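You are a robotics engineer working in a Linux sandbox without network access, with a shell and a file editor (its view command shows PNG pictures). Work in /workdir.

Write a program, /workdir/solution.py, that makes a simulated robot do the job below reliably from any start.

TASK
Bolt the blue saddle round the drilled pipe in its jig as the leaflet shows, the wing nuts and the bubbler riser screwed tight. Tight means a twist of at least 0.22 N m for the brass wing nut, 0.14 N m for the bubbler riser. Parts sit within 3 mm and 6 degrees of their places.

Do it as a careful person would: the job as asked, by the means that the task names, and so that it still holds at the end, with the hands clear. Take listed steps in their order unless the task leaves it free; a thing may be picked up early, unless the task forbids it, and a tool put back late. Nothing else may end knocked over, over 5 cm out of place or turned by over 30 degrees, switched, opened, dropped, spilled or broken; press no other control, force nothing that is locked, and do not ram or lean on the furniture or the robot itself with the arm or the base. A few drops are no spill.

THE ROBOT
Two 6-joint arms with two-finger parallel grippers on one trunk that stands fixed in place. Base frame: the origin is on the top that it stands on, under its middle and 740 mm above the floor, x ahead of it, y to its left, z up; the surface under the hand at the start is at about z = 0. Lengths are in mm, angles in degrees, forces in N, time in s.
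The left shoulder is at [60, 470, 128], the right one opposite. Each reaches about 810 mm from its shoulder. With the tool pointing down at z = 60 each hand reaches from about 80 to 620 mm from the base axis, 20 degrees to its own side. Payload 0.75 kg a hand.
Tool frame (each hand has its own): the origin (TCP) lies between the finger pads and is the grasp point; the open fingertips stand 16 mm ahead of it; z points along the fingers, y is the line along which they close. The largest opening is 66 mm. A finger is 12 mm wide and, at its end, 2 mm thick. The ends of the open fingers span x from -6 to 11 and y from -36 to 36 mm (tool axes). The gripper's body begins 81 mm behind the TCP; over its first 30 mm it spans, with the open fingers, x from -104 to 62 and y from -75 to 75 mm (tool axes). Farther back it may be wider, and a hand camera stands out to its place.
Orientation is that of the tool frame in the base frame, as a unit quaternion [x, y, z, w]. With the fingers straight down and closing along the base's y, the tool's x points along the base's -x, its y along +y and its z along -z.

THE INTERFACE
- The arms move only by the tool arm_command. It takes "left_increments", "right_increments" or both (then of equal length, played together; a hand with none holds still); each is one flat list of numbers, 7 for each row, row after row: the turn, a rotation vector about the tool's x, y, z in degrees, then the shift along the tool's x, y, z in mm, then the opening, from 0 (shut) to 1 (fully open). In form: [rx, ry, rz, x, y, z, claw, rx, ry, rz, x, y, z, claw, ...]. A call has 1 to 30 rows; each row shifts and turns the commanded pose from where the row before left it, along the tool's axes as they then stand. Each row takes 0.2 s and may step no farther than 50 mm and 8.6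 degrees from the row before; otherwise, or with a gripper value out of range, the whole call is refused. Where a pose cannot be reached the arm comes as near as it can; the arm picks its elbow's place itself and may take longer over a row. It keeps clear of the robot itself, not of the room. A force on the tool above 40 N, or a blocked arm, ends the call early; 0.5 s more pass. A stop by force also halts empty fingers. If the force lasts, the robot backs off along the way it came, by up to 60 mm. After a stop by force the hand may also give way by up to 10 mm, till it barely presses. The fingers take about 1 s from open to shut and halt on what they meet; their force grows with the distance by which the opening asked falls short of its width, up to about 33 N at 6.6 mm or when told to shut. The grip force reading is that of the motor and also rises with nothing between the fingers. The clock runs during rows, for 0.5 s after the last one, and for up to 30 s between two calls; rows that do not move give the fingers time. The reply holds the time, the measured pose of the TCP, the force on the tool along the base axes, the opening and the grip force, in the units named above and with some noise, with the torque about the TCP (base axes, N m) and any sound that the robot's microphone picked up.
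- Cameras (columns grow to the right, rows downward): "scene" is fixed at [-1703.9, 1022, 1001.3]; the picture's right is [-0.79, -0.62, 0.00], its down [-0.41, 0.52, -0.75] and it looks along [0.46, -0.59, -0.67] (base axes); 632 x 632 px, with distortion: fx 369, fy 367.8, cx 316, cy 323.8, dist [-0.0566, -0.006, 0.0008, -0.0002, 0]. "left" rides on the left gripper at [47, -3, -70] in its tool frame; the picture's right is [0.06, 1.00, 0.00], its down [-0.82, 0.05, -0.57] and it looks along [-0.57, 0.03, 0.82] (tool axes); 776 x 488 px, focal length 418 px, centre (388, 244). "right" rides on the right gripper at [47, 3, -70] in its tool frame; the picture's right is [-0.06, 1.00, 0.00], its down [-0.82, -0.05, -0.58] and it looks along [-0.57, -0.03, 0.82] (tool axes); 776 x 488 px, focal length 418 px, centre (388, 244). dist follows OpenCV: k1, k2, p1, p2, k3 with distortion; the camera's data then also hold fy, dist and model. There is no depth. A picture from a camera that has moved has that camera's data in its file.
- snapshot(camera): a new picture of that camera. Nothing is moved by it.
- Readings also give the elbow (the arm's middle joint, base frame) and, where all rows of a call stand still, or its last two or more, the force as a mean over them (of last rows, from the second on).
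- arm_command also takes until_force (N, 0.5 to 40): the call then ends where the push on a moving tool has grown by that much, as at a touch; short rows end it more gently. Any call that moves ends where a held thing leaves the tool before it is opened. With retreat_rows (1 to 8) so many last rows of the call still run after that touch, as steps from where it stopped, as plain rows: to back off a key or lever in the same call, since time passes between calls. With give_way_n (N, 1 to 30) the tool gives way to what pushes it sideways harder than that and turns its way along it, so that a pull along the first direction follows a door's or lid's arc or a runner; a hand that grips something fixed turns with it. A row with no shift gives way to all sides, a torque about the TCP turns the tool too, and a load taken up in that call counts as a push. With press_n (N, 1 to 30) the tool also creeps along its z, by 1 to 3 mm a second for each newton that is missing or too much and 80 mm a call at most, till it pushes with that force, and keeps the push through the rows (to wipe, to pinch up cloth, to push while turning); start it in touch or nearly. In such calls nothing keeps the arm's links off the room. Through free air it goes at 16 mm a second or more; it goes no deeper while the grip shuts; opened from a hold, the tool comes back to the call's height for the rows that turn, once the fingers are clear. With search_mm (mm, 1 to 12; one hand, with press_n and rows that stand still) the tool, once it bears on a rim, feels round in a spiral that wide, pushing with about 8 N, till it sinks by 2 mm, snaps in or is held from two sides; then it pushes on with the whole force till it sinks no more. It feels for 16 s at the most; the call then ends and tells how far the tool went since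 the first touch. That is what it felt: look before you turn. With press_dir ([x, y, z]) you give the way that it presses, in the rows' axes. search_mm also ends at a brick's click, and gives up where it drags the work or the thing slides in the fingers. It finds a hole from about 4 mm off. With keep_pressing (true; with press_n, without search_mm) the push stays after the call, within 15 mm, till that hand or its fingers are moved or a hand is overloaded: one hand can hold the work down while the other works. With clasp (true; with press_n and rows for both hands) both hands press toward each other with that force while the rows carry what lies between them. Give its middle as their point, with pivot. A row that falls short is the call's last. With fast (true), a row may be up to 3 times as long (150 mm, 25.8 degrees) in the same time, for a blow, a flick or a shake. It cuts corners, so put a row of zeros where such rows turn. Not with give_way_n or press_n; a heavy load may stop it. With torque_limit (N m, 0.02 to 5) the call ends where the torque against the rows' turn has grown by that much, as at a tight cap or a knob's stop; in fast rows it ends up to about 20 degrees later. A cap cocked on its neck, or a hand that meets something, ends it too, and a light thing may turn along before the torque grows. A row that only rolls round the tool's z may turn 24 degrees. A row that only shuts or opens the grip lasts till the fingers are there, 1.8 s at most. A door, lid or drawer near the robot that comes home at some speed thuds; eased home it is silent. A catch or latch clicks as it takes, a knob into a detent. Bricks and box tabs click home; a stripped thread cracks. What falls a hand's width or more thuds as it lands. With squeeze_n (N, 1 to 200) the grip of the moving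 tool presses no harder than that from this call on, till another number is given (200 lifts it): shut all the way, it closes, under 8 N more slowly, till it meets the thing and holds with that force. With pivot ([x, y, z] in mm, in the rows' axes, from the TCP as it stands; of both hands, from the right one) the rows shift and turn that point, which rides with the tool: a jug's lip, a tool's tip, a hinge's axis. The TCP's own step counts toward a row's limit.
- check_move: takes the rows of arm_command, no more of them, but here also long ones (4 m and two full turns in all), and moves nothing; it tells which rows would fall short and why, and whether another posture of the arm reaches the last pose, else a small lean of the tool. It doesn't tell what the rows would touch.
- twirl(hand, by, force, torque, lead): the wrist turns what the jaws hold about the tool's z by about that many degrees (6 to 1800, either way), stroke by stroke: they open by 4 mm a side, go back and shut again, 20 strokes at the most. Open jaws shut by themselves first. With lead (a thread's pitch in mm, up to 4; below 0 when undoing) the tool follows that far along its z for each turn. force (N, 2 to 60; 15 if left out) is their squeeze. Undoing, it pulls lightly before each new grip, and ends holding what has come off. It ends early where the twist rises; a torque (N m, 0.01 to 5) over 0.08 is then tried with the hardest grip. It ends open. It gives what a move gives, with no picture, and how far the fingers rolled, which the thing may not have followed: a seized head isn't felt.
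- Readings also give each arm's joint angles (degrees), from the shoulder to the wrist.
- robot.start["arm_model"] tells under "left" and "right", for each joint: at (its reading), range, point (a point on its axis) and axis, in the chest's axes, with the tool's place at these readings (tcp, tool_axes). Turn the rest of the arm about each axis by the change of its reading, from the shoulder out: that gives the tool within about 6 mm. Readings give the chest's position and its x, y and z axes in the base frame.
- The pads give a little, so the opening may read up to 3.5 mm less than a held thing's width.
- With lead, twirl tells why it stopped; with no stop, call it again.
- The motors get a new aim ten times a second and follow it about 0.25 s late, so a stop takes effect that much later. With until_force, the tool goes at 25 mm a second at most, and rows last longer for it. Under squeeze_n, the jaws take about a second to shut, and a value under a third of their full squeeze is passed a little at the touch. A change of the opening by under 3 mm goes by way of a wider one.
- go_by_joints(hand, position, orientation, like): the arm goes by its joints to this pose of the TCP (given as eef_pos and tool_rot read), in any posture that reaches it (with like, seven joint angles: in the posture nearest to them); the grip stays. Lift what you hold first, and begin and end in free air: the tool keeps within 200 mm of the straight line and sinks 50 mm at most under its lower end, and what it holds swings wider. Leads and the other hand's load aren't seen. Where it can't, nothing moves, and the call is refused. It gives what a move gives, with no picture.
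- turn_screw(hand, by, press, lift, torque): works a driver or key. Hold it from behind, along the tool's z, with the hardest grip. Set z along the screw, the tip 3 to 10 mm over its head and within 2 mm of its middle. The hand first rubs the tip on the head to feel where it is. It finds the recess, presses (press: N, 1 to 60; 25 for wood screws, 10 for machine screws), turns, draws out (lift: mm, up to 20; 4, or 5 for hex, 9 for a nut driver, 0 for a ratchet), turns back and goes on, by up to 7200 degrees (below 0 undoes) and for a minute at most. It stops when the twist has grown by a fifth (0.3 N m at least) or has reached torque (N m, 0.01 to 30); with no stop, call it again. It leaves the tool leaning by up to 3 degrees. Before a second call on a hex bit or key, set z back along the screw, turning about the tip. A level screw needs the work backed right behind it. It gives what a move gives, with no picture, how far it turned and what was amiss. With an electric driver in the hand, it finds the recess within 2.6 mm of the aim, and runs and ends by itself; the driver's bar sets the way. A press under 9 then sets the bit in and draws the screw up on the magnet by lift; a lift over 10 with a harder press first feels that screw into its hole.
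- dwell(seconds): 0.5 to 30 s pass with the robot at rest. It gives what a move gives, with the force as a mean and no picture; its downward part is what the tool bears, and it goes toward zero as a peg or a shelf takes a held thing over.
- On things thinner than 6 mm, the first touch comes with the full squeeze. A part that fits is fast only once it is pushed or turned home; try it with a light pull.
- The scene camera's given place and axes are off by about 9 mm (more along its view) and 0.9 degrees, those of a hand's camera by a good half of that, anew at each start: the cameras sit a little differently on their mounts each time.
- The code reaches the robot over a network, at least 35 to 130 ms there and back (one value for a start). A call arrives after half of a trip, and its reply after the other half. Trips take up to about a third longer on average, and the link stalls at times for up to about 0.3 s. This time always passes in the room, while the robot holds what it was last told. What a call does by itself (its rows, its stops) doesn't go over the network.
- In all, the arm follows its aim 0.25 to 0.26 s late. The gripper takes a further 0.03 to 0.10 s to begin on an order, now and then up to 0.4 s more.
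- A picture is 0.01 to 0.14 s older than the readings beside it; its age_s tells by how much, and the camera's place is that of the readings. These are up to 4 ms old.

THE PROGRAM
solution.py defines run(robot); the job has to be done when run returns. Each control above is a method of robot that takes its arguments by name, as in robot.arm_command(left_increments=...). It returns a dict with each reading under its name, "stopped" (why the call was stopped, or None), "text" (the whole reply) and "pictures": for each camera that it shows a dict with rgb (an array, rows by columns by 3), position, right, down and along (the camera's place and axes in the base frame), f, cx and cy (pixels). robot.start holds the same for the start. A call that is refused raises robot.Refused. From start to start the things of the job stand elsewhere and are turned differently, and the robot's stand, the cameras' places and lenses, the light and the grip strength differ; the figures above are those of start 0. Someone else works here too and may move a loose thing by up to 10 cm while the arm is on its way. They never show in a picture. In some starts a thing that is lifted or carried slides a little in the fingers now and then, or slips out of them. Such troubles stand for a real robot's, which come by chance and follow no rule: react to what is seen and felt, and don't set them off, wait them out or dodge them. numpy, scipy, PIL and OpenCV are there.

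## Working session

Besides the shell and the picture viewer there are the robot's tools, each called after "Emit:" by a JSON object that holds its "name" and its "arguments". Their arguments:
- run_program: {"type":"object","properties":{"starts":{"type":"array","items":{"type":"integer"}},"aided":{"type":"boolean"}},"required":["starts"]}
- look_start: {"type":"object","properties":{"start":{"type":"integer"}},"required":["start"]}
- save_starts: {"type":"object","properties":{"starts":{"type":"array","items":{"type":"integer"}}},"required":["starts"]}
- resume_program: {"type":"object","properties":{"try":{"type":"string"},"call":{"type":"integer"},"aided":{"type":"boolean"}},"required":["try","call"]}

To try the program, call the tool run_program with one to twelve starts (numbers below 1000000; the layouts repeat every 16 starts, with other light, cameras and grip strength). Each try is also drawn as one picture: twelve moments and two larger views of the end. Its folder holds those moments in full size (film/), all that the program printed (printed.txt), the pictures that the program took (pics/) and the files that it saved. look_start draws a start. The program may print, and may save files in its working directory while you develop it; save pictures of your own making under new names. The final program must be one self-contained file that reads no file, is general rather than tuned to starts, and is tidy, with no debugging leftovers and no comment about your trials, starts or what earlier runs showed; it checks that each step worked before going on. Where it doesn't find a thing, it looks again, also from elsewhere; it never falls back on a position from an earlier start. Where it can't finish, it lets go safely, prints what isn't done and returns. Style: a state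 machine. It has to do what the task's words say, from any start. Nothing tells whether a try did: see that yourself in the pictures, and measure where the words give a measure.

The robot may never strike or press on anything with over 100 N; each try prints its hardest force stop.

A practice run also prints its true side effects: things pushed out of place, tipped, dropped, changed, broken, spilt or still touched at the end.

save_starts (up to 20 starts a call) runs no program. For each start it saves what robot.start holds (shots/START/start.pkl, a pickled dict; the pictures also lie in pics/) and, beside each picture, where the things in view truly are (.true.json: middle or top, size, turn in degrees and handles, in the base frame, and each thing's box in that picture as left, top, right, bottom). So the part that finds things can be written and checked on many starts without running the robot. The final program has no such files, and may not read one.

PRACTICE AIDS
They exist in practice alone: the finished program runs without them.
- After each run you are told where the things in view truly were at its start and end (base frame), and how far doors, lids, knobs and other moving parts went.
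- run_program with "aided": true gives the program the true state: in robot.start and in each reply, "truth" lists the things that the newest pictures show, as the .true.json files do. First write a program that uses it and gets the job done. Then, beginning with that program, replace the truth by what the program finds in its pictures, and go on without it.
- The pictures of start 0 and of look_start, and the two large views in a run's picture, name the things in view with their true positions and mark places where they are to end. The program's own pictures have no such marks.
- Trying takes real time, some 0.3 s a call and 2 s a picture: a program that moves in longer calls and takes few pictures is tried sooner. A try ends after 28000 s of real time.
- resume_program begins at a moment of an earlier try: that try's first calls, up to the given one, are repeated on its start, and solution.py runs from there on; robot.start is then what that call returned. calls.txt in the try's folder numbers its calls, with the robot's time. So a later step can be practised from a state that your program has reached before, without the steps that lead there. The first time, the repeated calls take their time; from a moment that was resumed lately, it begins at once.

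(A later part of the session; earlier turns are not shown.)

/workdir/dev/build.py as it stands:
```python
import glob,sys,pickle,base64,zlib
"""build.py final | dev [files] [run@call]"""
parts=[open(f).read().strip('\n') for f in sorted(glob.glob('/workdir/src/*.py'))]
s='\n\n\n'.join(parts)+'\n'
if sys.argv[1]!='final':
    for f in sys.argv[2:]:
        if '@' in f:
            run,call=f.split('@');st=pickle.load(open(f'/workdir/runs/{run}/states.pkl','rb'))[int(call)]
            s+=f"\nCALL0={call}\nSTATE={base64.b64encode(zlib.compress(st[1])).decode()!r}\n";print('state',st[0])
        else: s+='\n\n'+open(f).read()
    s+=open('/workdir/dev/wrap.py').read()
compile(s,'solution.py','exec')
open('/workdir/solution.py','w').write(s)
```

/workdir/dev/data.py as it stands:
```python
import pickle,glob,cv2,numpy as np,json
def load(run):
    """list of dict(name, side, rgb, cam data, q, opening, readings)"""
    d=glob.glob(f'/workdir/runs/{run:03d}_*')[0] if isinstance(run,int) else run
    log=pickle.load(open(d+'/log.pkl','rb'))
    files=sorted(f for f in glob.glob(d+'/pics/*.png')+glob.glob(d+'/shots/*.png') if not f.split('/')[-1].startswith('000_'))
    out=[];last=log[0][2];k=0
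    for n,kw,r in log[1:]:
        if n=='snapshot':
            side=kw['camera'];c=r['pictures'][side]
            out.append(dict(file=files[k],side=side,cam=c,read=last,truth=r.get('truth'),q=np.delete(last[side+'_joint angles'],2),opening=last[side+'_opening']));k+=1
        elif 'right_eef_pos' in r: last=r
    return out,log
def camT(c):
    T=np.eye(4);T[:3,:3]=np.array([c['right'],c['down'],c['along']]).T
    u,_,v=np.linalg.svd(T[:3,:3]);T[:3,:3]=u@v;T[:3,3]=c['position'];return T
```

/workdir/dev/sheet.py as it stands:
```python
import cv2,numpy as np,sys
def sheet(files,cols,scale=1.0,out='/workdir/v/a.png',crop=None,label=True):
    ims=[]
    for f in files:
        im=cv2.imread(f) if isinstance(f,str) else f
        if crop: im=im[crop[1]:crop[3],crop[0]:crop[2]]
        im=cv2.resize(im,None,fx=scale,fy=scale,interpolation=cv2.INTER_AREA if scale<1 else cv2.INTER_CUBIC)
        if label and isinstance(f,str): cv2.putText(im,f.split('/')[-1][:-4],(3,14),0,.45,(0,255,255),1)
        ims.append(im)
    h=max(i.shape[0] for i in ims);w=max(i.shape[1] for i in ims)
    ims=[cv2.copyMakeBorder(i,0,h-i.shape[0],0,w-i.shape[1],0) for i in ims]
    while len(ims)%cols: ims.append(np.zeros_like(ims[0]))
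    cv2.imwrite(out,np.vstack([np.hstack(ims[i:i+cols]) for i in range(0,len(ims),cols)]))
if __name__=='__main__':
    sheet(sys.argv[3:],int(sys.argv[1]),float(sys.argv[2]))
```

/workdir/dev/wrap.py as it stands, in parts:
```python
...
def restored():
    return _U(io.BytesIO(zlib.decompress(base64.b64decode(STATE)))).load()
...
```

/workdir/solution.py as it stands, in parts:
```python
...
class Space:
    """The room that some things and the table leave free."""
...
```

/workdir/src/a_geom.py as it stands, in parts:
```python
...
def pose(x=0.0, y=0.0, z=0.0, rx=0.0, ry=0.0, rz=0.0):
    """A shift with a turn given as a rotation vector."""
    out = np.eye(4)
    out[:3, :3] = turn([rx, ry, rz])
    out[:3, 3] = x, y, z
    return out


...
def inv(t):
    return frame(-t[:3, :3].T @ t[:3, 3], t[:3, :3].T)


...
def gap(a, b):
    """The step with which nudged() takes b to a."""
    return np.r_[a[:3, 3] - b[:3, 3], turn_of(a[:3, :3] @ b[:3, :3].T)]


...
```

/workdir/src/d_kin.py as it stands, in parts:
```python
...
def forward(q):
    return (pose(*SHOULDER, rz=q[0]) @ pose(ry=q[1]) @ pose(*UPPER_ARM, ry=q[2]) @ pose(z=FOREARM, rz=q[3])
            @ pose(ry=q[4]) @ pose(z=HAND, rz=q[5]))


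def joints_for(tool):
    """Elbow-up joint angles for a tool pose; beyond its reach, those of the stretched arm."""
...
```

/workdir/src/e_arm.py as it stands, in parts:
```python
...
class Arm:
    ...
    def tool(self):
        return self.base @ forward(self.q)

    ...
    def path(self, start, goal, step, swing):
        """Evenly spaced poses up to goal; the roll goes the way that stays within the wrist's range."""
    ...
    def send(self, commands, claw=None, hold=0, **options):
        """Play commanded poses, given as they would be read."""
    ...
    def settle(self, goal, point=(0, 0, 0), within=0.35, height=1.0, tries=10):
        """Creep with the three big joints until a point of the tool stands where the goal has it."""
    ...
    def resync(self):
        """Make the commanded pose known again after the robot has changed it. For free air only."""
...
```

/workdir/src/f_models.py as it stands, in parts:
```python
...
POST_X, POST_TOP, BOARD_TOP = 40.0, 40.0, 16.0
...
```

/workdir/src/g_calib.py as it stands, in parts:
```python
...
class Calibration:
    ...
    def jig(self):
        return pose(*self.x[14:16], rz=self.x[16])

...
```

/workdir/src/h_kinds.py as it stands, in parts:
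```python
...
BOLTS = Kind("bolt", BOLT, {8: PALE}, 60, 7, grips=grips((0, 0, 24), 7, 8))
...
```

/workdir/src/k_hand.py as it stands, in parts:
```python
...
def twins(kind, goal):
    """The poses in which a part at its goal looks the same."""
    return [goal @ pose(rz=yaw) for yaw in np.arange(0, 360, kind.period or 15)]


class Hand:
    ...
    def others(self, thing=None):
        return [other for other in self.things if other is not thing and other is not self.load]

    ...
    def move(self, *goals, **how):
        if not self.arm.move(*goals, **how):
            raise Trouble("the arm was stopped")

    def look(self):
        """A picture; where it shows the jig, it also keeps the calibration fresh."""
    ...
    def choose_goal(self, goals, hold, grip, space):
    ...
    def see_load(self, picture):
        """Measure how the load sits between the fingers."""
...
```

```bash
cd /workdir; cat runs/011_start9/out.txt; echo; sed -n '13,200p' runs/011_start13/out.txt; ls runs/011_start9
```

```text
[  -0.6     0.46   -0.59    0.98    0.91    1.34    0.13   -8.16   -0.04   -0.3    -0.17    0.02   -0.17    0.28  296.32 -190.5    -0.22]
pipe [ 430.59 -457.17   17.     -0.45    0.32  100.58] 0.69
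saddle outlet [  72.41 -313.28   -0.18   -0.04   -0.08   12.38] 0.75
lower saddle half [171.62 -67.85  -0.49   0.1    0.12  17.52] 0.81
washer board [354.1   73.66  -1.25   0.19   0.36 -75.37] 0.82
bubbler riser [ 255.41 -335.49   -0.36    0.08   -0.04    0.55] 0.68
grommet [101.31  33.43  -0.51  -0.04  -0.01   0.66] 0.81
wing nut [ 198.04 -428.35   -0.3    -0.08   -0.17  170.76] 0.75
wing nut [ 317.79 -479.61   -0.57   -0.03   -0.05   59.17] 0.72
bolt [408.69 -85.72  -1.52   0.1    0.01  22.99] 0.81
bolt [483.46 -43.62  -1.33   0.08   0.09  -5.32] 0.79
washer [300.73  60.11  15.06   0.07  -0.04   1.23] 0.82
washer [354.12  73.93  14.88   0.07  -0.06   0.78] 0.8
== surveyed @ call 42 shot 20
grip [ 2.17  1.25 33.    0.    0.   30.  ] [47.78 38.72 68.78 -0.   72.13 -5.21]
  pick 14 0.71 [-0.3  -0.2   0.43  0.04  0.04 -0.77]
  pick 4 0.69 [ 0.07 -0.15  0.4   0.07 -0.13 -1.62]
  at [ 0.76 -0.57  0.11 -0.25  0.01 -0.24]
  settled [-0.94 -0.18 -0.8  -0.09 -0.04  0.12]
  shut 6.0 33.3 [-0.54  1.12  1.07  0.21 -0.14  0.12]
  load 0.56 6.0 [-0.8  -0.22 -0.57 -0.04  0.04  0.28]
  load 0.43 6.0 [-0.44 -0.4   0.54  0.86 -0.47  1.1 ]
  jig 0.7561158131117909 [ 1.37 -0.63 29.3  -0.37 -1.17 -1.14]
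  load 0.41 6.0 [-0.15 -0.33  0.22  0.56  0.01 -0.76]
  jig 0.7326934415294386 [ 1.31  0.43  8.02 -0.68 -0.75  0.67]
  moved [-1.12 -0.21  5.2  -0.09  0.03  0.41]
  settle True [ 0.09 -0.09  7.06  0.24  0.13  0.3 ]
== above @ call 63 shot 25
  down 4 [ 0.28 -0.85  3.98 -0.03 -0.18 -0.31] [1.3, 0.7, 2.2]
  down 2 [ 0.63 -0.33  3.46  0.04 -0.41  0.41] [0.3, -1.6, 2.7]
  down -1 [ 1.12 -0.36  3.17  0.11 -0.26 -0.06] [-1.4, -1.8, 7.9]
  down -2.5 [ 1.12 -0.36  2.97  0.11 -0.26 -0.06] [-0.8, -2.4, 13.7]
  load 0.48 6.0 [-0.21  0.19  0.35 -0.25  0.02 -1.07]
  end [ 1.34  0.12  2.71  0.34 -0.27  1.05]
  placed 0.5819115500781378 [ 0.06  0.11  2.02  0.57  2.5  -2.06] [([340.0, -190.0, 55.0], 3.0, 1, [40.0, 71.0]), ([486.0, -42.0, 15.0], -95.0, 0, [0.0, 31.0])]
grip [  0.41   0.41  33.32   4.71 -11.38  44.83] [45.57 48.35 51.58 -1.28 67.81  6.25]
  pick 14 0.75 [-0.32 -0.18  0.77 -0.02 -0.18  0.07]
  pick 4 0.76 [-0.05 -0.09  0.08  0.23 -0.2  -0.42]
  at [ 0.67  0.3  -3.02 -0.02  0.04 -0.02]
  settled [-0.34  0.09 -0.33  0.1   0.08 -0.11]
  shut 6.4 32.8 [ 0.68  1.8   2.03  0.46 -0.27 -0.11]
  load 0.64 6.4 [-1.4   0.1  -0.78 -0.45 -0.54  0.08]
  load 0.7 6.4 [-0.01 -0.06  0.1   0.07  0.06 -0.07]
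  jig 0.7946432879434462 [ 0.25  1.43 32.41  0.41 -0.53  0.15]
  load 0.67 6.4 [-0.01 -0.01 -0.1  -0.07 -0.14 -0.4 ]
  jig 0.7803535492592084 [-0.42  0.69  9.84  0.1  -0.27  0.69]
  moved [-0.74  1.06  7.1   0.09 -0.01  0.3 ]
  settle True [0.05 0.26 6.91 0.07 0.11 0.05]
== above @ call 89 shot 32
  down 4 [ 1.05  0.66  5.6   0.23  0.06 -0.04] [-0.3, 0.8, 1.1]
  down 2 [ 0.54  0.27  3.7   0.23  0.06 -0.04] [-1.9, -1.8, 12.0]
  down -1 [ 0.46  0.16  3.49  0.38  0.   -0.03] [-1.6, -2.6, 13.2]
  down -2.5 [ 0.28 -0.1  -0.29  0.28 -0.04 -0.04] [-1.3, -2.1, 5.6]
  load 0.69 6.4 [ 0.18 -0.03 -0.15  0.02  0.3  -0.71]
  end [ 0.28  0.01 -0.32 -0.01  0.01  0.7 ]
  placed 0.6996160212362554 [ 0.35  0.25 -0.12  0.18 -0.09  0.35] [([340.0, -190.0, 55.0], 3.0, 1, [40.0, 71.0]), ([260.0, -190.0, 51.0], -90.0, 0, [35.0, 66.0])]
== bolts @ call 98 shot 34

washer [382.26  12.37  14.33   0.02  -0.05  -0.46] 0.77
pipe rest [ 400.59 -296.49    0.      0.      0.     90.96] 1.0
== surveyed @ call 42 shot 20
grip [ 1.77  1.77 33.    0.    0.   45.  ] [48.22 28.18 88.68 -0.09 63.25  8.83]
  pick 14 0.78 [ 0.21  0.18  0.32  0.11  0.25 -2.9 ]
  pick 4 0.79 [-0.07 -0.13  0.05 -0.09 -0.15 -0.51]
  at [ 0.42  0.68 -1.18  0.   -0.18  0.02]
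  settled [-0.05  0.13 -0.23  0.16  0.1  -0.34]
  shut 6.5 32.3 [ 0.17  0.24  0.59  0.41  0.06 -0.45]
  load 0.65 6.5 [ 0.01 -0.09 -0.15  0.25  0.1   1.54]
  load 0.67 6.5 [-0.12 -0.02  0.26  0.07 -0.04  0.93]
  jig 0.7367159123231386 [ 1.21  0.75 30.78  0.15 -0.26 -1.04]
  load 0.51 6.5 [ 0.14  0.03 -0.1  -0.27  0.17  1.21]
  jig 0.7756183904931785 [-0.78  0.31  8.6   0.16  0.43 -1.38]
  moved [ 0.4  -0.14  6.95 -0.22 -0.13  0.02]
  settle True [ 0.15 -0.26  6.56 -0.26 -0.03  0.12]
== above @ call 61 shot 25
  down 4 [ 0.33  2.24  5.08  0.27 -0.43  0.19] [0.9, -0.1, 0.9]
  down 2 [-0.13  1.99  4.61  0.33 -0.29  0.34] [-0.7, 1.0, 7.9]
  down -1 [ 0.63  2.07  4.24  0.59 -0.31  0.18] [-3.2, -1.0, 13.5]
  down -2.5 [ 0.92  2.13  4.19  0.6  -0.66 -0.19] [-4.4, -2.5, 15.8]
  load 0.51 6.5 [ 0.08  0.25 -0.36 -0.5  -0.18 -0.67]
  end [ 1.03  2.25  4.54  1.11 -0.52  0.4 ]
  placed 0.39339905797497376 [ 0.26 -0.47  0.47  0.23 -2.64  2.65] [([338.0, -294.0, 52.0], -150.0, 23, [34.0, 70.0]), ([369.0, -84.0, 15.0], -154.0, 0, [0.0, 31.0])]
grip [ 2.5  0.  33.   0.   0.   0. ] [52.93 34.35 77.71 -0.11 68.06  5.19]
  pick 14 0.78 [0.05 0.45 0.36 0.23 0.15 8.03]
  pick 4 0.81 [ 0.05 -0.04 -0.12  0.03 -0.07  1.46]
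  at [ 0.2  -0.02  1.24 -0.07  0.03  0.45]
  settled [ 1.11  0.52  1.58  0.17 -0.46 -0.23]
  shut 6.6 33.2 [ 0.73  1.23  1.83  0.37 -0.36 -0.24]
  load 0.64 6.6 [ 0.02 -0.08 -0.2  -0.15  0.25  0.56]
  load 0.69 6.6 [-0.14 -0.1   0.5   0.44  0.19  0.79]
  jig 0.7749956601024846 [-0.13  0.81 30.33 -0.19 -0.78 -0.97]
  load 0.63 6.6 [ 0.31  0.22 -0.05 -0.46  0.53 -1.8 ]
  jig 0.7773436520562687 [-0.4  -0.24  8.59 -0.13  0.53  1.72]
  moved [ 0.6  -0.44  5.95 -0.2   0.05  0.15]
  settle False [-0.31  0.96  6.2   0.15 -0.4   0.29]
== above @ call 99 shot 32
  down 4 [-0.23 -1.23  3.79 -0.16  0.18  0.28] [-1.0, 0.3, 1.2]
  down 2 [ 0.46  0.2   1.54  0.07  0.2  -0.67] [0.0, -0.8, 1.6]
  down -1 [ 0.2  -0.14 -1.19  0.06 -0.08  0.06] [-0.7, 0.0, 1.2]
  down -2.5 [ 0.4  -0.22 -1.41  0.02 -0.24  0.31] [-1.4, -1.5, 3.6]
  load 0.65 6.6 [-0.5  -0.22  0.34  0.48 -0.55  0.98]
  end [ 1.32  0.18 -1.59  0.27 -1.01 -0.67]
  placed 0.6841677879628764 [ 0.81 -0.19 -0.92 -0.1  -0.21 -1.14] [([260.0, -290.0, 51.0], -150.0, 0, [35.0, 66.0])]
== bolts @ call 108 shot 34
calls.txt
film
film.png
fits.pkl
log.pkl
out.txt
pics
printed.txt
solution.py
states.pkl
```

```bash
cd /workdir; cat > dev/x6.py <<'E'
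def body(robot):
    H=restored();A=H.arm
    cost,goal=H.choose_goal(twins(BOLTS,H.jig.pose@pose(POST_X,0,35)),H.hold,H.grip,Space(H.others()))
    at=lambda z,x=0,y=0:pose(x,y,z)@goal@inv(H.hold)
    err=lambda:gap(A.tool@H.hold,goal)
    for x,y,n,s in ((0,0,4,3),(1.5,0,4,3),(0,2,4,3),(-2,-1,8,3),(1,-2,8,4),(-1.5,1,2,2),(2,2,6,4),(-1,0,6,2)):
        H.move(at(7,x,y),step=4);A.settle(at(7,x,y),H.hold[:3,3],0.5,1.5,4);e=err();t=A.reply['time_s']
        d=A.tool[:3,:3].T@[0,0,-1]
        ok=A.send([],hold=3,press_n=n,search_mm=s,press_dir=d.tolist())
        print(n,s,'from',e[:3],'to',err(),round(A.reply['time_s']-t,1),A.reply['right_wrist_force'],[l for l in A.reply['text'].split('\n') if not l.startswith(('left','right_','chest','time'))])
        A.command=A.read
        A.send([pose(z=6)@A.read,pose(z=14)@A.read,pose(z=22)@A.read]);A.resync();H.see_load(H.look())
E
python3 dev/build.py dev dev/x6.py 011_start13@61
```

```text
state above
```

Emit:
{"name": "resume_program", "arguments": {"try": "011_start13", "call": 61, "aided": true}}

```text
start 13: the program ran to its end; ended at 275 s after 58 calls; force stops 0; side effects: st bolt0 is still touched; picture: runs/012_start13/film.png
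truly, at the start (base frame, mm): lower saddle half middle [128.0, -268.0, 10.0], turned -168.0 degrees; drilled pipe middle [408.0, -306.0, 25.0], turned -90.0 degrees; saddle outlet middle [406.0, -535.0, 22.0], turned -118.0 degrees; saddle bolt middle [376.0, -136.0, 15.0], turned -160.0 degrees; saddle washer middle [395.0, 3.0, 17.0], turned -94.0 degrees; saddle bolt middle [369.0, -84.0, 15.0], turned -154.0 degrees; brass wing nut middle [304.0, -465.0, 12.0], turned -24.0 degrees; brass wing nut middle [473.0, -436.0, 12.0], turned -158.0 degrees; bubbler riser middle [200.0, -535.0, 44.0], turned 116.0 degrees; green valve bonnet middle [350.0, 550.0, 29.0], turned -90.0 degrees; valve leaflet middle [629.0, 360.0, 133.0], turned -90.0 degrees; torn diaphragm middle [440.0, 230.0, 16.0], turned -90.0 degrees; pipe rest middle [406.0, -306.0, 11.0], turned -90.0 degrees; tray middle [380.0, 125.0, 12.0], turned -90.0 degrees; new diaphragm middle [270.0, 145.0, 16.0], turned -90.0 degrees; saddle leaflet middle [612.0, -326.0, 133.0], turned -90.0 degrees
truly, at the end (base frame, mm): lower saddle half middle [128.0, -268.0, 10.0], turned -168.0 degrees; drilled pipe middle [408.0, -306.0, 25.0], turned -90.0 degrees; saddle outlet middle [406.0, -535.0, 22.0], turned -118.0 degrees; saddle bolt middle [339.0, -287.0, 67.0], turned -149.0 degrees; bubbler riser middle [200.0, -535.0, 44.0], turned 116.0 degrees; pipe rest middle [406.0, -306.0, 11.0], turned -90.0 degrees; green valve bonnet middle [350.0, 550.0, 29.0], turned -90.0 degrees; saddle leaflet middle [612.0, -326.0, 133.0], turned -90.0 degrees; valve leaflet middle [629.0, 360.0, 133.0], turned -90.0 degrees; torn diaphragm middle [440.0, 230.0, 16.0], turned -90.0 degrees; washer board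 middle [449.0, -1.0, 8.0], turned -94.0 degrees; tray middle [380.0, 125.0, 12.0], turned -90.0 degrees; new diaphragm middle [270.0, 145.0, 16.0], turned -90.0 degrees; test gauge middle [245.0, -700.0, 44.0], turned -90.0 degrees
6 2 from [-1.23  0.19  7.3 ] to [ 6.1   5.02  4.98  1.17 -2.21  0.08] 18.0 [-0.7, -1.7, 5.5] ["right joints allow a turn about the tool's z of: [180.0, -160.0]", 'the right tool went since the first touch: [-0.9, 0.3, -0.1]']
  load 0.69 6.3 [ 0.33  0.1  -0.08 -0.34  1.49 -0.63]
 cpu 7
```

```bash
cd /workdir; cat runs/012*/out.txt
```

```text
4 3 from [ 0.12 -1.05  5.84] to [ 0.77  0.86 -0.57 -0.19 -0.01 -0.05] 18.6 [-4.8, -4.4, 5.1] ["right joints allow a turn about the tool's z of: [180.0, -160.0]", 'the right tool went since the first touch: [0.8, 1.5, -0.4]']
  load 0.59 6.3 [ 0.92  0.1  -0.39  0.08  1.7   0.75]
   ! 12 stopped in row 3 (right hand): it sank and bears again, or is held from two sides; the commanded pose is now the measured one ["right joints allow a turn about the tool's z of: [190.0, -160.0]", 'the right tool went since the first touch: [-2.1, -0.6, -5.6]', 'stopped in row 3 (right hand): it sank and bears again, or is held from two sides; the commanded pose is now the measured one']
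4 3 from [ 1.48 -0.01  6.35] to [ 0.35  0.29 -0.61  0.25 -0.25 -0.26] 8.8 [-1.2, -0.3, 1.6] ["right joints allow a turn about the tool's z of: [190.0, -160.0]", 'the right tool went since the first touch: [-2.1, -0.6, -5.6]', 'stopped in row 3 (right hand): it sank and bears again, or is held from two sides; the commanded pose is now the measured one']
  load 0.48 6.3 [-0.03  0.22 -0.03 -0.42  0.04 -0.97]
4 3 from [0.11 1.83 6.54] to [ 3.84  7.64  5.05  0.78 -1.77 -1.04] 18.4 [-1.4, -3.5, 4.8] ["right joints allow a turn about the tool's z of: [180.0, -160.0]", 'the right tool went since the first touch: [-2.2, 1.5, -0.1]']
  load 0.57 6.3 [ 1.11 -0.1  -0.37 -0.09  2.23  0.38]
8 3 from [-2.22 -1.34  6.97] to [ 0.66  0.64 -1.11  1.02 -0.99  0.35] 18.0 [-1.7, 1.4, 10.0] ["right joints allow a turn about the tool's z of: [190.0, -160.0]", 'the right tool went since the first touch: [0.4, 0.1, -0.4]']
  load 0.42 6.3 [-0.74  0.55 -0.09 -0.89 -1.99  2.56]
   ! 35 stopped in row 3 (right hand): it sank and bears again, or is held from two sides; the commanded pose is now the measured one ["right joints allow a turn about the tool's z of: [180.0, -160.0]", 'the right tool went since the first touch: [-3.4, 1.4, -5.5]', 'stopped in row 3 (right hand): it sank and bears again, or is held from two sides; the commanded pose is now the measured one']
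8 4 from [ 0.56 -1.98  7.19] to [ 1.03  1.55 -0.97  0.2  -1.98 -0.69] 15.6 [-1.8, -0.8, -0.4] ["right joints allow a turn about the tool's z of: [180.0, -160.0]", 'the right tool went since the first touch: [-3.4, 1.4, -5.5]', 'stopped in row 3 (right hand): it sank and bears again, or is held from two sides; the commanded pose is now the measured one']
  load 0.64 6.3 [ 1.85 -0.65 -1.93  0.83  5.56 -4.87]
   ! 40 stopped in row 3 (right hand): it sank and bears again, or is held from two sides; the commanded pose is now the measured one ["right joints allow a turn about the tool's z of: [180.0, -160.0]", 'the right tool went since the first touch: [0.4, -0.1, -4.3]', 'stopped in row 3 (right hand): it sank and bears again, or is held from two sides; the commanded pose is now the measured one']
2 2 from [-1.67  0.83  6.95] to [ 0.37  0.07 -0.23  0.24 -0.31 -0.16] 8.2 [-0.5, -0.6, 1.5] ["right joints allow a turn about the tool's z of: [180.0, -160.0]", 'the right tool went since the first touch: [0.4, -0.1, -4.3]', 'stopped in row 3 (right hand): it sank and bears again, or is held from two sides; the commanded pose is now the measured one']
  load 0.63 6.3 [-0.17 -0.01  0.03 -0.1  -0.4  -1.22]
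   ! 49 stopped in row 3 (right hand): it sank and bears again, or is held from two sides; the commanded pose is now the measured one ["right joints allow a turn about the tool's z of: [180.0, -160.0]", 'the right tool went since the first touch: [-2.0, -1.8, -5.9]', 'stopped in row 3 (right hand): it sank and bears again, or is held from two sides; the commanded pose is now the measured one']
6 4 from [2.27 2.14 7.05] to [ 2.08  1.38 -0.81  0.98 -1.47 -0.09] 13.3 [-1.3, 0.1, 2.7] ["right joints allow a turn about the tool's z of: [180.0, -160.0]", 'the right tool went since the first touch: [-2.0, -1.8, -5.9]', 'stopped in row 3 (right hand): it sank and bears again, or is held from two sides; the commanded pose is now the measured one']
  load 0.68 6.3 [ 2.47  0.09 -1.07 -0.72  6.26 -2.55]
6 2 from [-1.23  0.19  7.3 ] to [ 6.1   5.02  4.98  1.17 -2.21  0.08] 18.0 [-0.7, -1.7, 5.5] ["right joints allow a turn about the tool's z of: [180.0, -160.0]", 'the right tool went since the first touch: [-0.9, 0.3, -0.1]']
  load 0.69 6.3 [ 0.33  0.1  -0.08 -0.34  1.49 -0.63]
```

```bash
cd /workdir; cat > dev/x7.py <<'E'
def body(robot):
    H=restored();A=H.arm
    H.move(pose(z=25)@A.tool,step=5);A.resync();D=[]
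    qr=lambda:joints_for(A.read)
    print(qr(),joints_for(A.command)-qr())
    for j in (0,2,4):
        off=joints_for(A.command)-qr()
        for d in (1,-1,1,-1):
            a=0.15;line=[]
            for k in range(16):
                q0=qr();c=q0+off;e=np.eye(6)[j]*d*a
                A.send([forward(c+e),forward(c)]);s=qr()-q0
                line.append(f'{a:.2f}:{d*s[j]:.2f}'+('*' if np.abs(np.delete(s,j)).max()>.05 else ''));D.append((j,d,a,s))
                a+=0.05 if abs(s[j])<.025 else -0.05
            print(j,d,' '.join(line))
    pickle.dump(D,open('D.pkl','wb'));print('.\n.')
E
python3 dev/build.py dev dev/x7.py 011_start13@61
```

```text
state above
```

Emit:
{"name": "resume_program", "arguments": {"try": "011_start13", "call": 61}}

```text
start 13: the program ran to its end; ended at 306 s after 194 calls; force stops 0; side effects: st bolt0 is still touched; picture: runs/013_start13/film.png
truly, at the start (base frame, mm): lower saddle half middle [128.0, -268.0, 10.0], turned -168.0 degrees; drilled pipe middle [408.0, -306.0, 25.0], turned -90.0 degrees; saddle outlet middle [406.0, -535.0, 22.0], turned -118.0 degrees; saddle bolt middle [376.0, -136.0, 15.0], turned -160.0 degrees; saddle washer middle [395.0, 3.0, 17.0], turned -94.0 degrees; saddle bolt middle [369.0, -84.0, 15.0], turned -154.0 degrees; brass wing nut middle [304.0, -465.0, 12.0], turned -24.0 degrees; brass wing nut middle [473.0, -436.0, 12.0], turned -158.0 degrees; bubbler riser middle [200.0, -535.0, 44.0], turned 116.0 degrees; green valve bonnet middle [350.0, 550.0, 29.0], turned -90.0 degrees; valve leaflet middle [629.0, 360.0, 133.0], turned -90.0 degrees; torn diaphragm middle [440.0, 230.0, 16.0], turned -90.0 degrees; pipe rest middle [406.0, -306.0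, 11.0], turned -90.0 degrees; tray middle [380.0, 125.0, 12.0], turned -90.0 degrees; new diaphragm middle [270.0, 145.0, 16.0], turned -90.0 degrees; saddle leaflet middle [612.0, -326.0, 133.0], turned -90.0 degrees
truly, at the end (base frame, mm): lower saddle half middle [128.0, -268.0, 10.0], turned -168.0 degrees; drilled pipe middle [408.0, -306.0, 25.0], turned -90.0 degrees; saddle outlet middle [406.0, -535.0, 22.0], turned -118.0 degrees; saddle bolt middle [361.0, -277.0, 83.0], turned -144.0 degrees; bubbler riser middle [200.0, -535.0, 44.0], turned 116.0 degrees; pipe rest middle [406.0, -306.0, 11.0], turned -90.0 degrees; green valve bonnet middle [350.0, 550.0, 29.0], turned -90.0 degrees; saddle leaflet middle [612.0, -326.0, 133.0], turned -90.0 degrees; valve leaflet middle [629.0, 360.0, 133.0], turned -90.0 degrees; washer board middle [449.0, -1.0, 8.0], turned -94.0 degrees; torn diaphragm middle [440.0, 230.0, 16.0], turned -90.0 degrees; tray middle [380.0, 125.0, 12.0], turned -90.0 degrees; new diaphragm middle [270.0, 145.0, 16.0], turned -90.0 degrees; test gauge middle [245.0, -700.0, 44.0], turned -90.0 degrees
.
.
 cpu 1
```

```bash
cd /workdir; cat runs/013*/out.txt
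```

```text
[ 34.78   0.74 114.19  -3.3   64.71 -13.36] [ 0.06 -0.73 -0.46 -0.   -0.18 -0.02]
0 1 0.15:0.01 0.20:0.00* 0.25:0.00 0.30:0.01* 0.35:0.02* 0.40:0.06* 0.35:0.02* 0.40:0.04* 0.35:0.01 0.40:-0.06* 0.35:0.03 0.30:0.04* 0.25:-0.01 0.30:0.03* 0.25:0.00 0.30:-0.05*
0 -1 0.15:-0.00 0.20:-0.12* 0.15:-0.00 0.20:0.06* 0.15:-0.00 0.20:0.01 0.25:0.04* 0.20:-0.00 0.25:-0.00 0.30:0.01 0.35:-0.01 0.40:0.01 0.45:-0.05* 0.40:0.05* 0.35:0.09* 0.30:-0.00
0 1 0.15:0.00 0.20:0.01 0.25:0.00 0.30:0.00 0.35:0.04* 0.30:-0.01 0.35:0.00 0.40:0.06* 0.35:0.03* 0.30:0.09* 0.25:-0.00* 0.30:-0.08* 0.25:0.07* 0.20:0.02* 0.25:0.00 0.30:0.00
0 -1 0.15:-0.00 0.20:-0.00 0.25:-0.00 0.30:0.02* 0.35:0.06* 0.30:-0.00 0.35:-0.00 0.40:0.01 0.45:-0.02* 0.50:0.16* 0.45:0.01* 0.50:0.10* 0.45:0.00 0.50:-0.06* 0.45:-0.00 0.50:0.00*
2 1 0.15:0.06* 0.10:0.00 0.15:0.02 0.20:0.00 0.25:0.00 0.30:0.00 0.35:0.00 0.40:-0.01 0.45:0.21* 0.40:0.15* 0.35:0.07* 0.30:-0.03 0.25:-0.00 0.30:0.01 0.35:0.12* 0.30:0.01*
2 -1 0.15:-0.02* 0.20:0.02* 0.25:-0.00 0.30:-0.00 0.35:-0.02 0.40:0.02 0.45:-0.00 0.50:-0.08* 0.45:0.00* 0.50:0.06* 0.45:-0.02* 0.50:0.07* 0.45:-0.03* 0.40:-0.00 0.45:0.07* 0.40:-0.01*
2 1 0.15:0.07* 0.10:0.00 0.15:0.03 0.10:0.00 0.15:0.00 0.20:-0.04 0.15:0.00 0.20:0.10* 0.15:-0.01* 0.20:0.00* 0.25:-0.03 0.20:0.07* 0.15:0.01* 0.20:0.03* 0.15:-0.03* 0.10:0.04
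2 -1 0.15:0.08* 0.10:-0.01 0.15:0.02 0.20:-0.01 0.25:-0.01 0.30:0.00* 0.35:0.01 0.40:0.02* 0.45:0.01 0.50:-0.02* 0.55:0.06* 0.50:0.03* 0.45:0.12* 0.40:-0.08* 0.35:-0.00* 0.40:0.04*
4 1 0.15:-0.14 0.10:-0.00 0.15:0.00 0.20:-0.00 0.25:-0.02 0.30:0.02* 0.35:-0.12* 0.30:-0.01 0.35:-0.05* 0.30:0.11 0.25:-0.00 0.30:-0.02 0.35:-0.38* 0.30:-0.01 0.35:0.03 0.30:-0.00
4 -1 0.15:0.02 0.20:0.00 0.25:-0.00 0.30:-0.00 0.35:0.13 0.30:0.00 0.35:0.02 0.40:-0.00 0.45:0.00 0.50:-0.00 0.55:-0.00 0.60:0.10* 0.55:0.17* 0.50:0.12 0.45:0.00 0.50:0.15*
4 1 0.15:-0.17* 0.10:-0.00 0.15:0.00 0.20:0.00 0.25:-0.02 0.30:-0.00 0.35:0.18* 0.30:-0.02 0.35:-0.00 0.40:-0.04 0.35:0.00 0.40:-0.00 0.45:0.00 0.50:0.55* 0.45:-0.10* 0.40:-0.02
4 -1 0.15:0.01* 0.20:-0.00 0.25:0.10* 0.20:-0.10* 0.15:-0.00 0.20:0.02 0.25:-0.03* 0.20:-0.00 0.25:0.00 0.30:-0.03* 0.25:-0.00 0.30:-0.11* 0.25:-0.00 0.30:0.00 0.35:-0.00 0.40:0.00
.
.
```

```bash
cd /workdir; python3 - <<'E'
import sys; sys.path.insert(0,'dev')
from lib import *
D=pickle.load(open('runs/013_start13/D.pkl','rb'))
for j,d,a,s in D[:48]: print(j,d,round(a,2),s)
S=np.array([x[3] for x in D]);print(S.mean(0),S.std(0))
E
```

```text
0 1 0.15 [ 0.01  0.01 -0.01 -0.    0.    0.01]
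0 1 0.2 [ 0.   -0.06  0.05 -0.03 -0.1   0.12]
0 1 0.25 [0. 0. 0. 0. 0. 0.]
0 1 0.3 [ 0.01  0.01 -0.03 -0.02 -0.09 -0.08]
0 1 0.35 [ 0.02 -0.02  0.02 -0.03 -0.11  0.14]
0 1 0.4 [ 0.06 -0.01  0.01 -0.05 -0.23 -0.06]
0 1 0.35 [ 0.02  0.01  0.01  0.08 -0.26  0.04]
0 1 0.4 [ 0.04 -0.06  0.07 -0.08 -0.34 -0.07]
0 1 0.35 [ 0.01  0.01 -0.01 -0.    0.    0.01]
0 1 0.4 [-0.06  0.01 -0.02  0.13 -0.02 -0.12]
0 1 0.35 [ 0.03  0.02 -0.02 -0.    0.01  0.03]
0 1 0.3 [ 0.04 -0.01  0.03 -0.05 -0.25  0.08]
0 1 0.25 [-0.01 -0.01  0.01  0.   -0.   -0.01]
0 1 0.3 [ 0.03  0.05 -0.03 -0.05 -0.24 -0.05]
0 1 0.25 [ 0.    0.02 -0.03  0.    0.01  0.  ]
0 1 0.3 [-0.05 -0.06  0.07  0.1  -0.15  0.02]
0 -1 0.15 [0. 0. 0. 0. 0. 0.]
0 -1 0.2 [ 0.12  0.02 -0.06 -0.16 -0.04  0.19]
0 -1 0.15 [0. 0. 0. 0. 0. 0.]
0 -1 0.2 [-0.06 -0.07  0.07  0.1  -0.14 -0.11]
0 -1 0.15 [ 0.    0.02 -0.03 -0.    0.01  0.  ]
0 -1 0.2 [-0.01  0.01 -0.02  0.    0.   -0.01]
0 -1 0.25 [-0.04 -0.02 -0.01  0.1  -0.1  -0.09]
0 -1 0.2 [0. 0. 0. 0. 0. 0.]
0 -1 0.25 [0. 0. 0. 0. 0. 0.]
0 -1 0.3 [-0.01  0.01 -0.03  0.    0.02 -0.01]
0 -1 0.35 [ 0.01 -0.01  0.02 -0.   -0.    0.01]
0 -1 0.4 [-0.01  0.01 -0.03  0.    0.02 -0.01]
0 -1 0.45 [ 0.05 -0.07  0.08 -0.18 -0.21  0.14]
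0 -1 0.4 [-0.05  0.07 -0.09  0.    0.01 -0.05]
0 -1 0.35 [-0.09  0.08 -0.1   0.13 -0.01 -0.15]
0 -1 0.3 [0. 0. 0. 0. 0. 0.]
0 1 0.15 [0. 0. 0. 0. 0. 0.]
0 1 0.2 [ 0.01 -0.02  0.01 -0.    0.02  0.01]
0 1 0.25 [ 0.   -0.01 -0.01  0.    0.02 -0.  ]
0 1 0.3 [ 0.    0.02 -0.03 -0.    0.01  0.  ]
0 1 0.35 [ 0.04 -0.08  0.03 -0.08 -0.28  0.08]
0 1 0.3 [-0.01  0.04 -0.05  0.    0.01 -0.01]
0 1 0.35 [0. 0. 0. 0. 0. 0.]
0 1 0.4 [ 0.06 -0.02  0.02 -0.03 -0.12 -0.08]
0 1 0.35 [ 0.03 -0.04  0.1   0.1  -0.19 -0.11]
0 1 0.3 [ 0.09  0.04 -0.04 -0.05 -0.23 -0.03]
0 1 0.25 [-0.    0.01 -0.03 -0.05 -0.21 -0.08]
0 1 0.3 [-0.08 -0.06  0.1   0.09 -0.3  -0.26]
0 1 0.25 [ 0.07  0.04 -0.04 -0.13  0.03  0.13]
0 1 0.2 [ 0.02 -0.05  0.05 -0.03 -0.11  0.03]
0 1 0.25 [0. 0. 0. 0. 0. 0.]
0 1 0.3 [0. 0. 0. 0. 0. 0.]
[ 0.   -0.    0.01 -0.01 -0.04  0.  ] [0.04 0.03 0.04 0.07 0.11 0.07]
```

```bash
cd /workdir; ls; ls src dev runs keep; wc -l src/*
```

```text
dev
keep
pics
runs
shots
solution.py
src
start0
v
dev:
ba.pkl
ba.py
ba2.py
base0.py
build.py
cal0.py
cal8.pkl
cal_start1.pkl
common.py
cov.py
d1.py
d2.py
d3.py
d4.py
d5.py
d6.py
data.py
kin0.py
lay.py
lib.py
s1.py
s2.py
s3.py
s4.py
s5.py
shapes.py
sheet.py
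t1.py
t10.py
t11.py
t12.py
t13.py
t14.py
t2.py
t20.py
t21.py
t3.py
t4.py
t5.py
t6.py
t7.py
t8.py
t9.py
wrap.py
x1.py
x2.py
x3.py
x4.py
x5.py
x6.py
x7.py

keep:
010_start13
010_start2
010_start5
010_start9

runs:
002_start1
003_start1
004_start1
005_start1
006_start9
007_start9
008_start11
009_start0
009_start13
009_start2
009_start5
010_start13
010_start2
010_start5
010_start9
011_start13
011_start9
012_start13
013_start13

src:
a_geom.py
b_mesh.py
c_view.py
d_kin.py
e_arm.py
f_models.py
g_calib.py
h_kinds.py
i_find.py
j_room.py
k_hand.py
   98 src/a_geom.py
  100 src/b_mesh.py
  201 src/c_view.py
   26 src/d_kin.py
  201 src/e_arm.py
   80 src/f_models.py
  109 src/g_calib.py
   91 src/h_kinds.py
  124 src/i_find.py
   58 src/j_room.py
  155 src/k_hand.py
 1243 total
```

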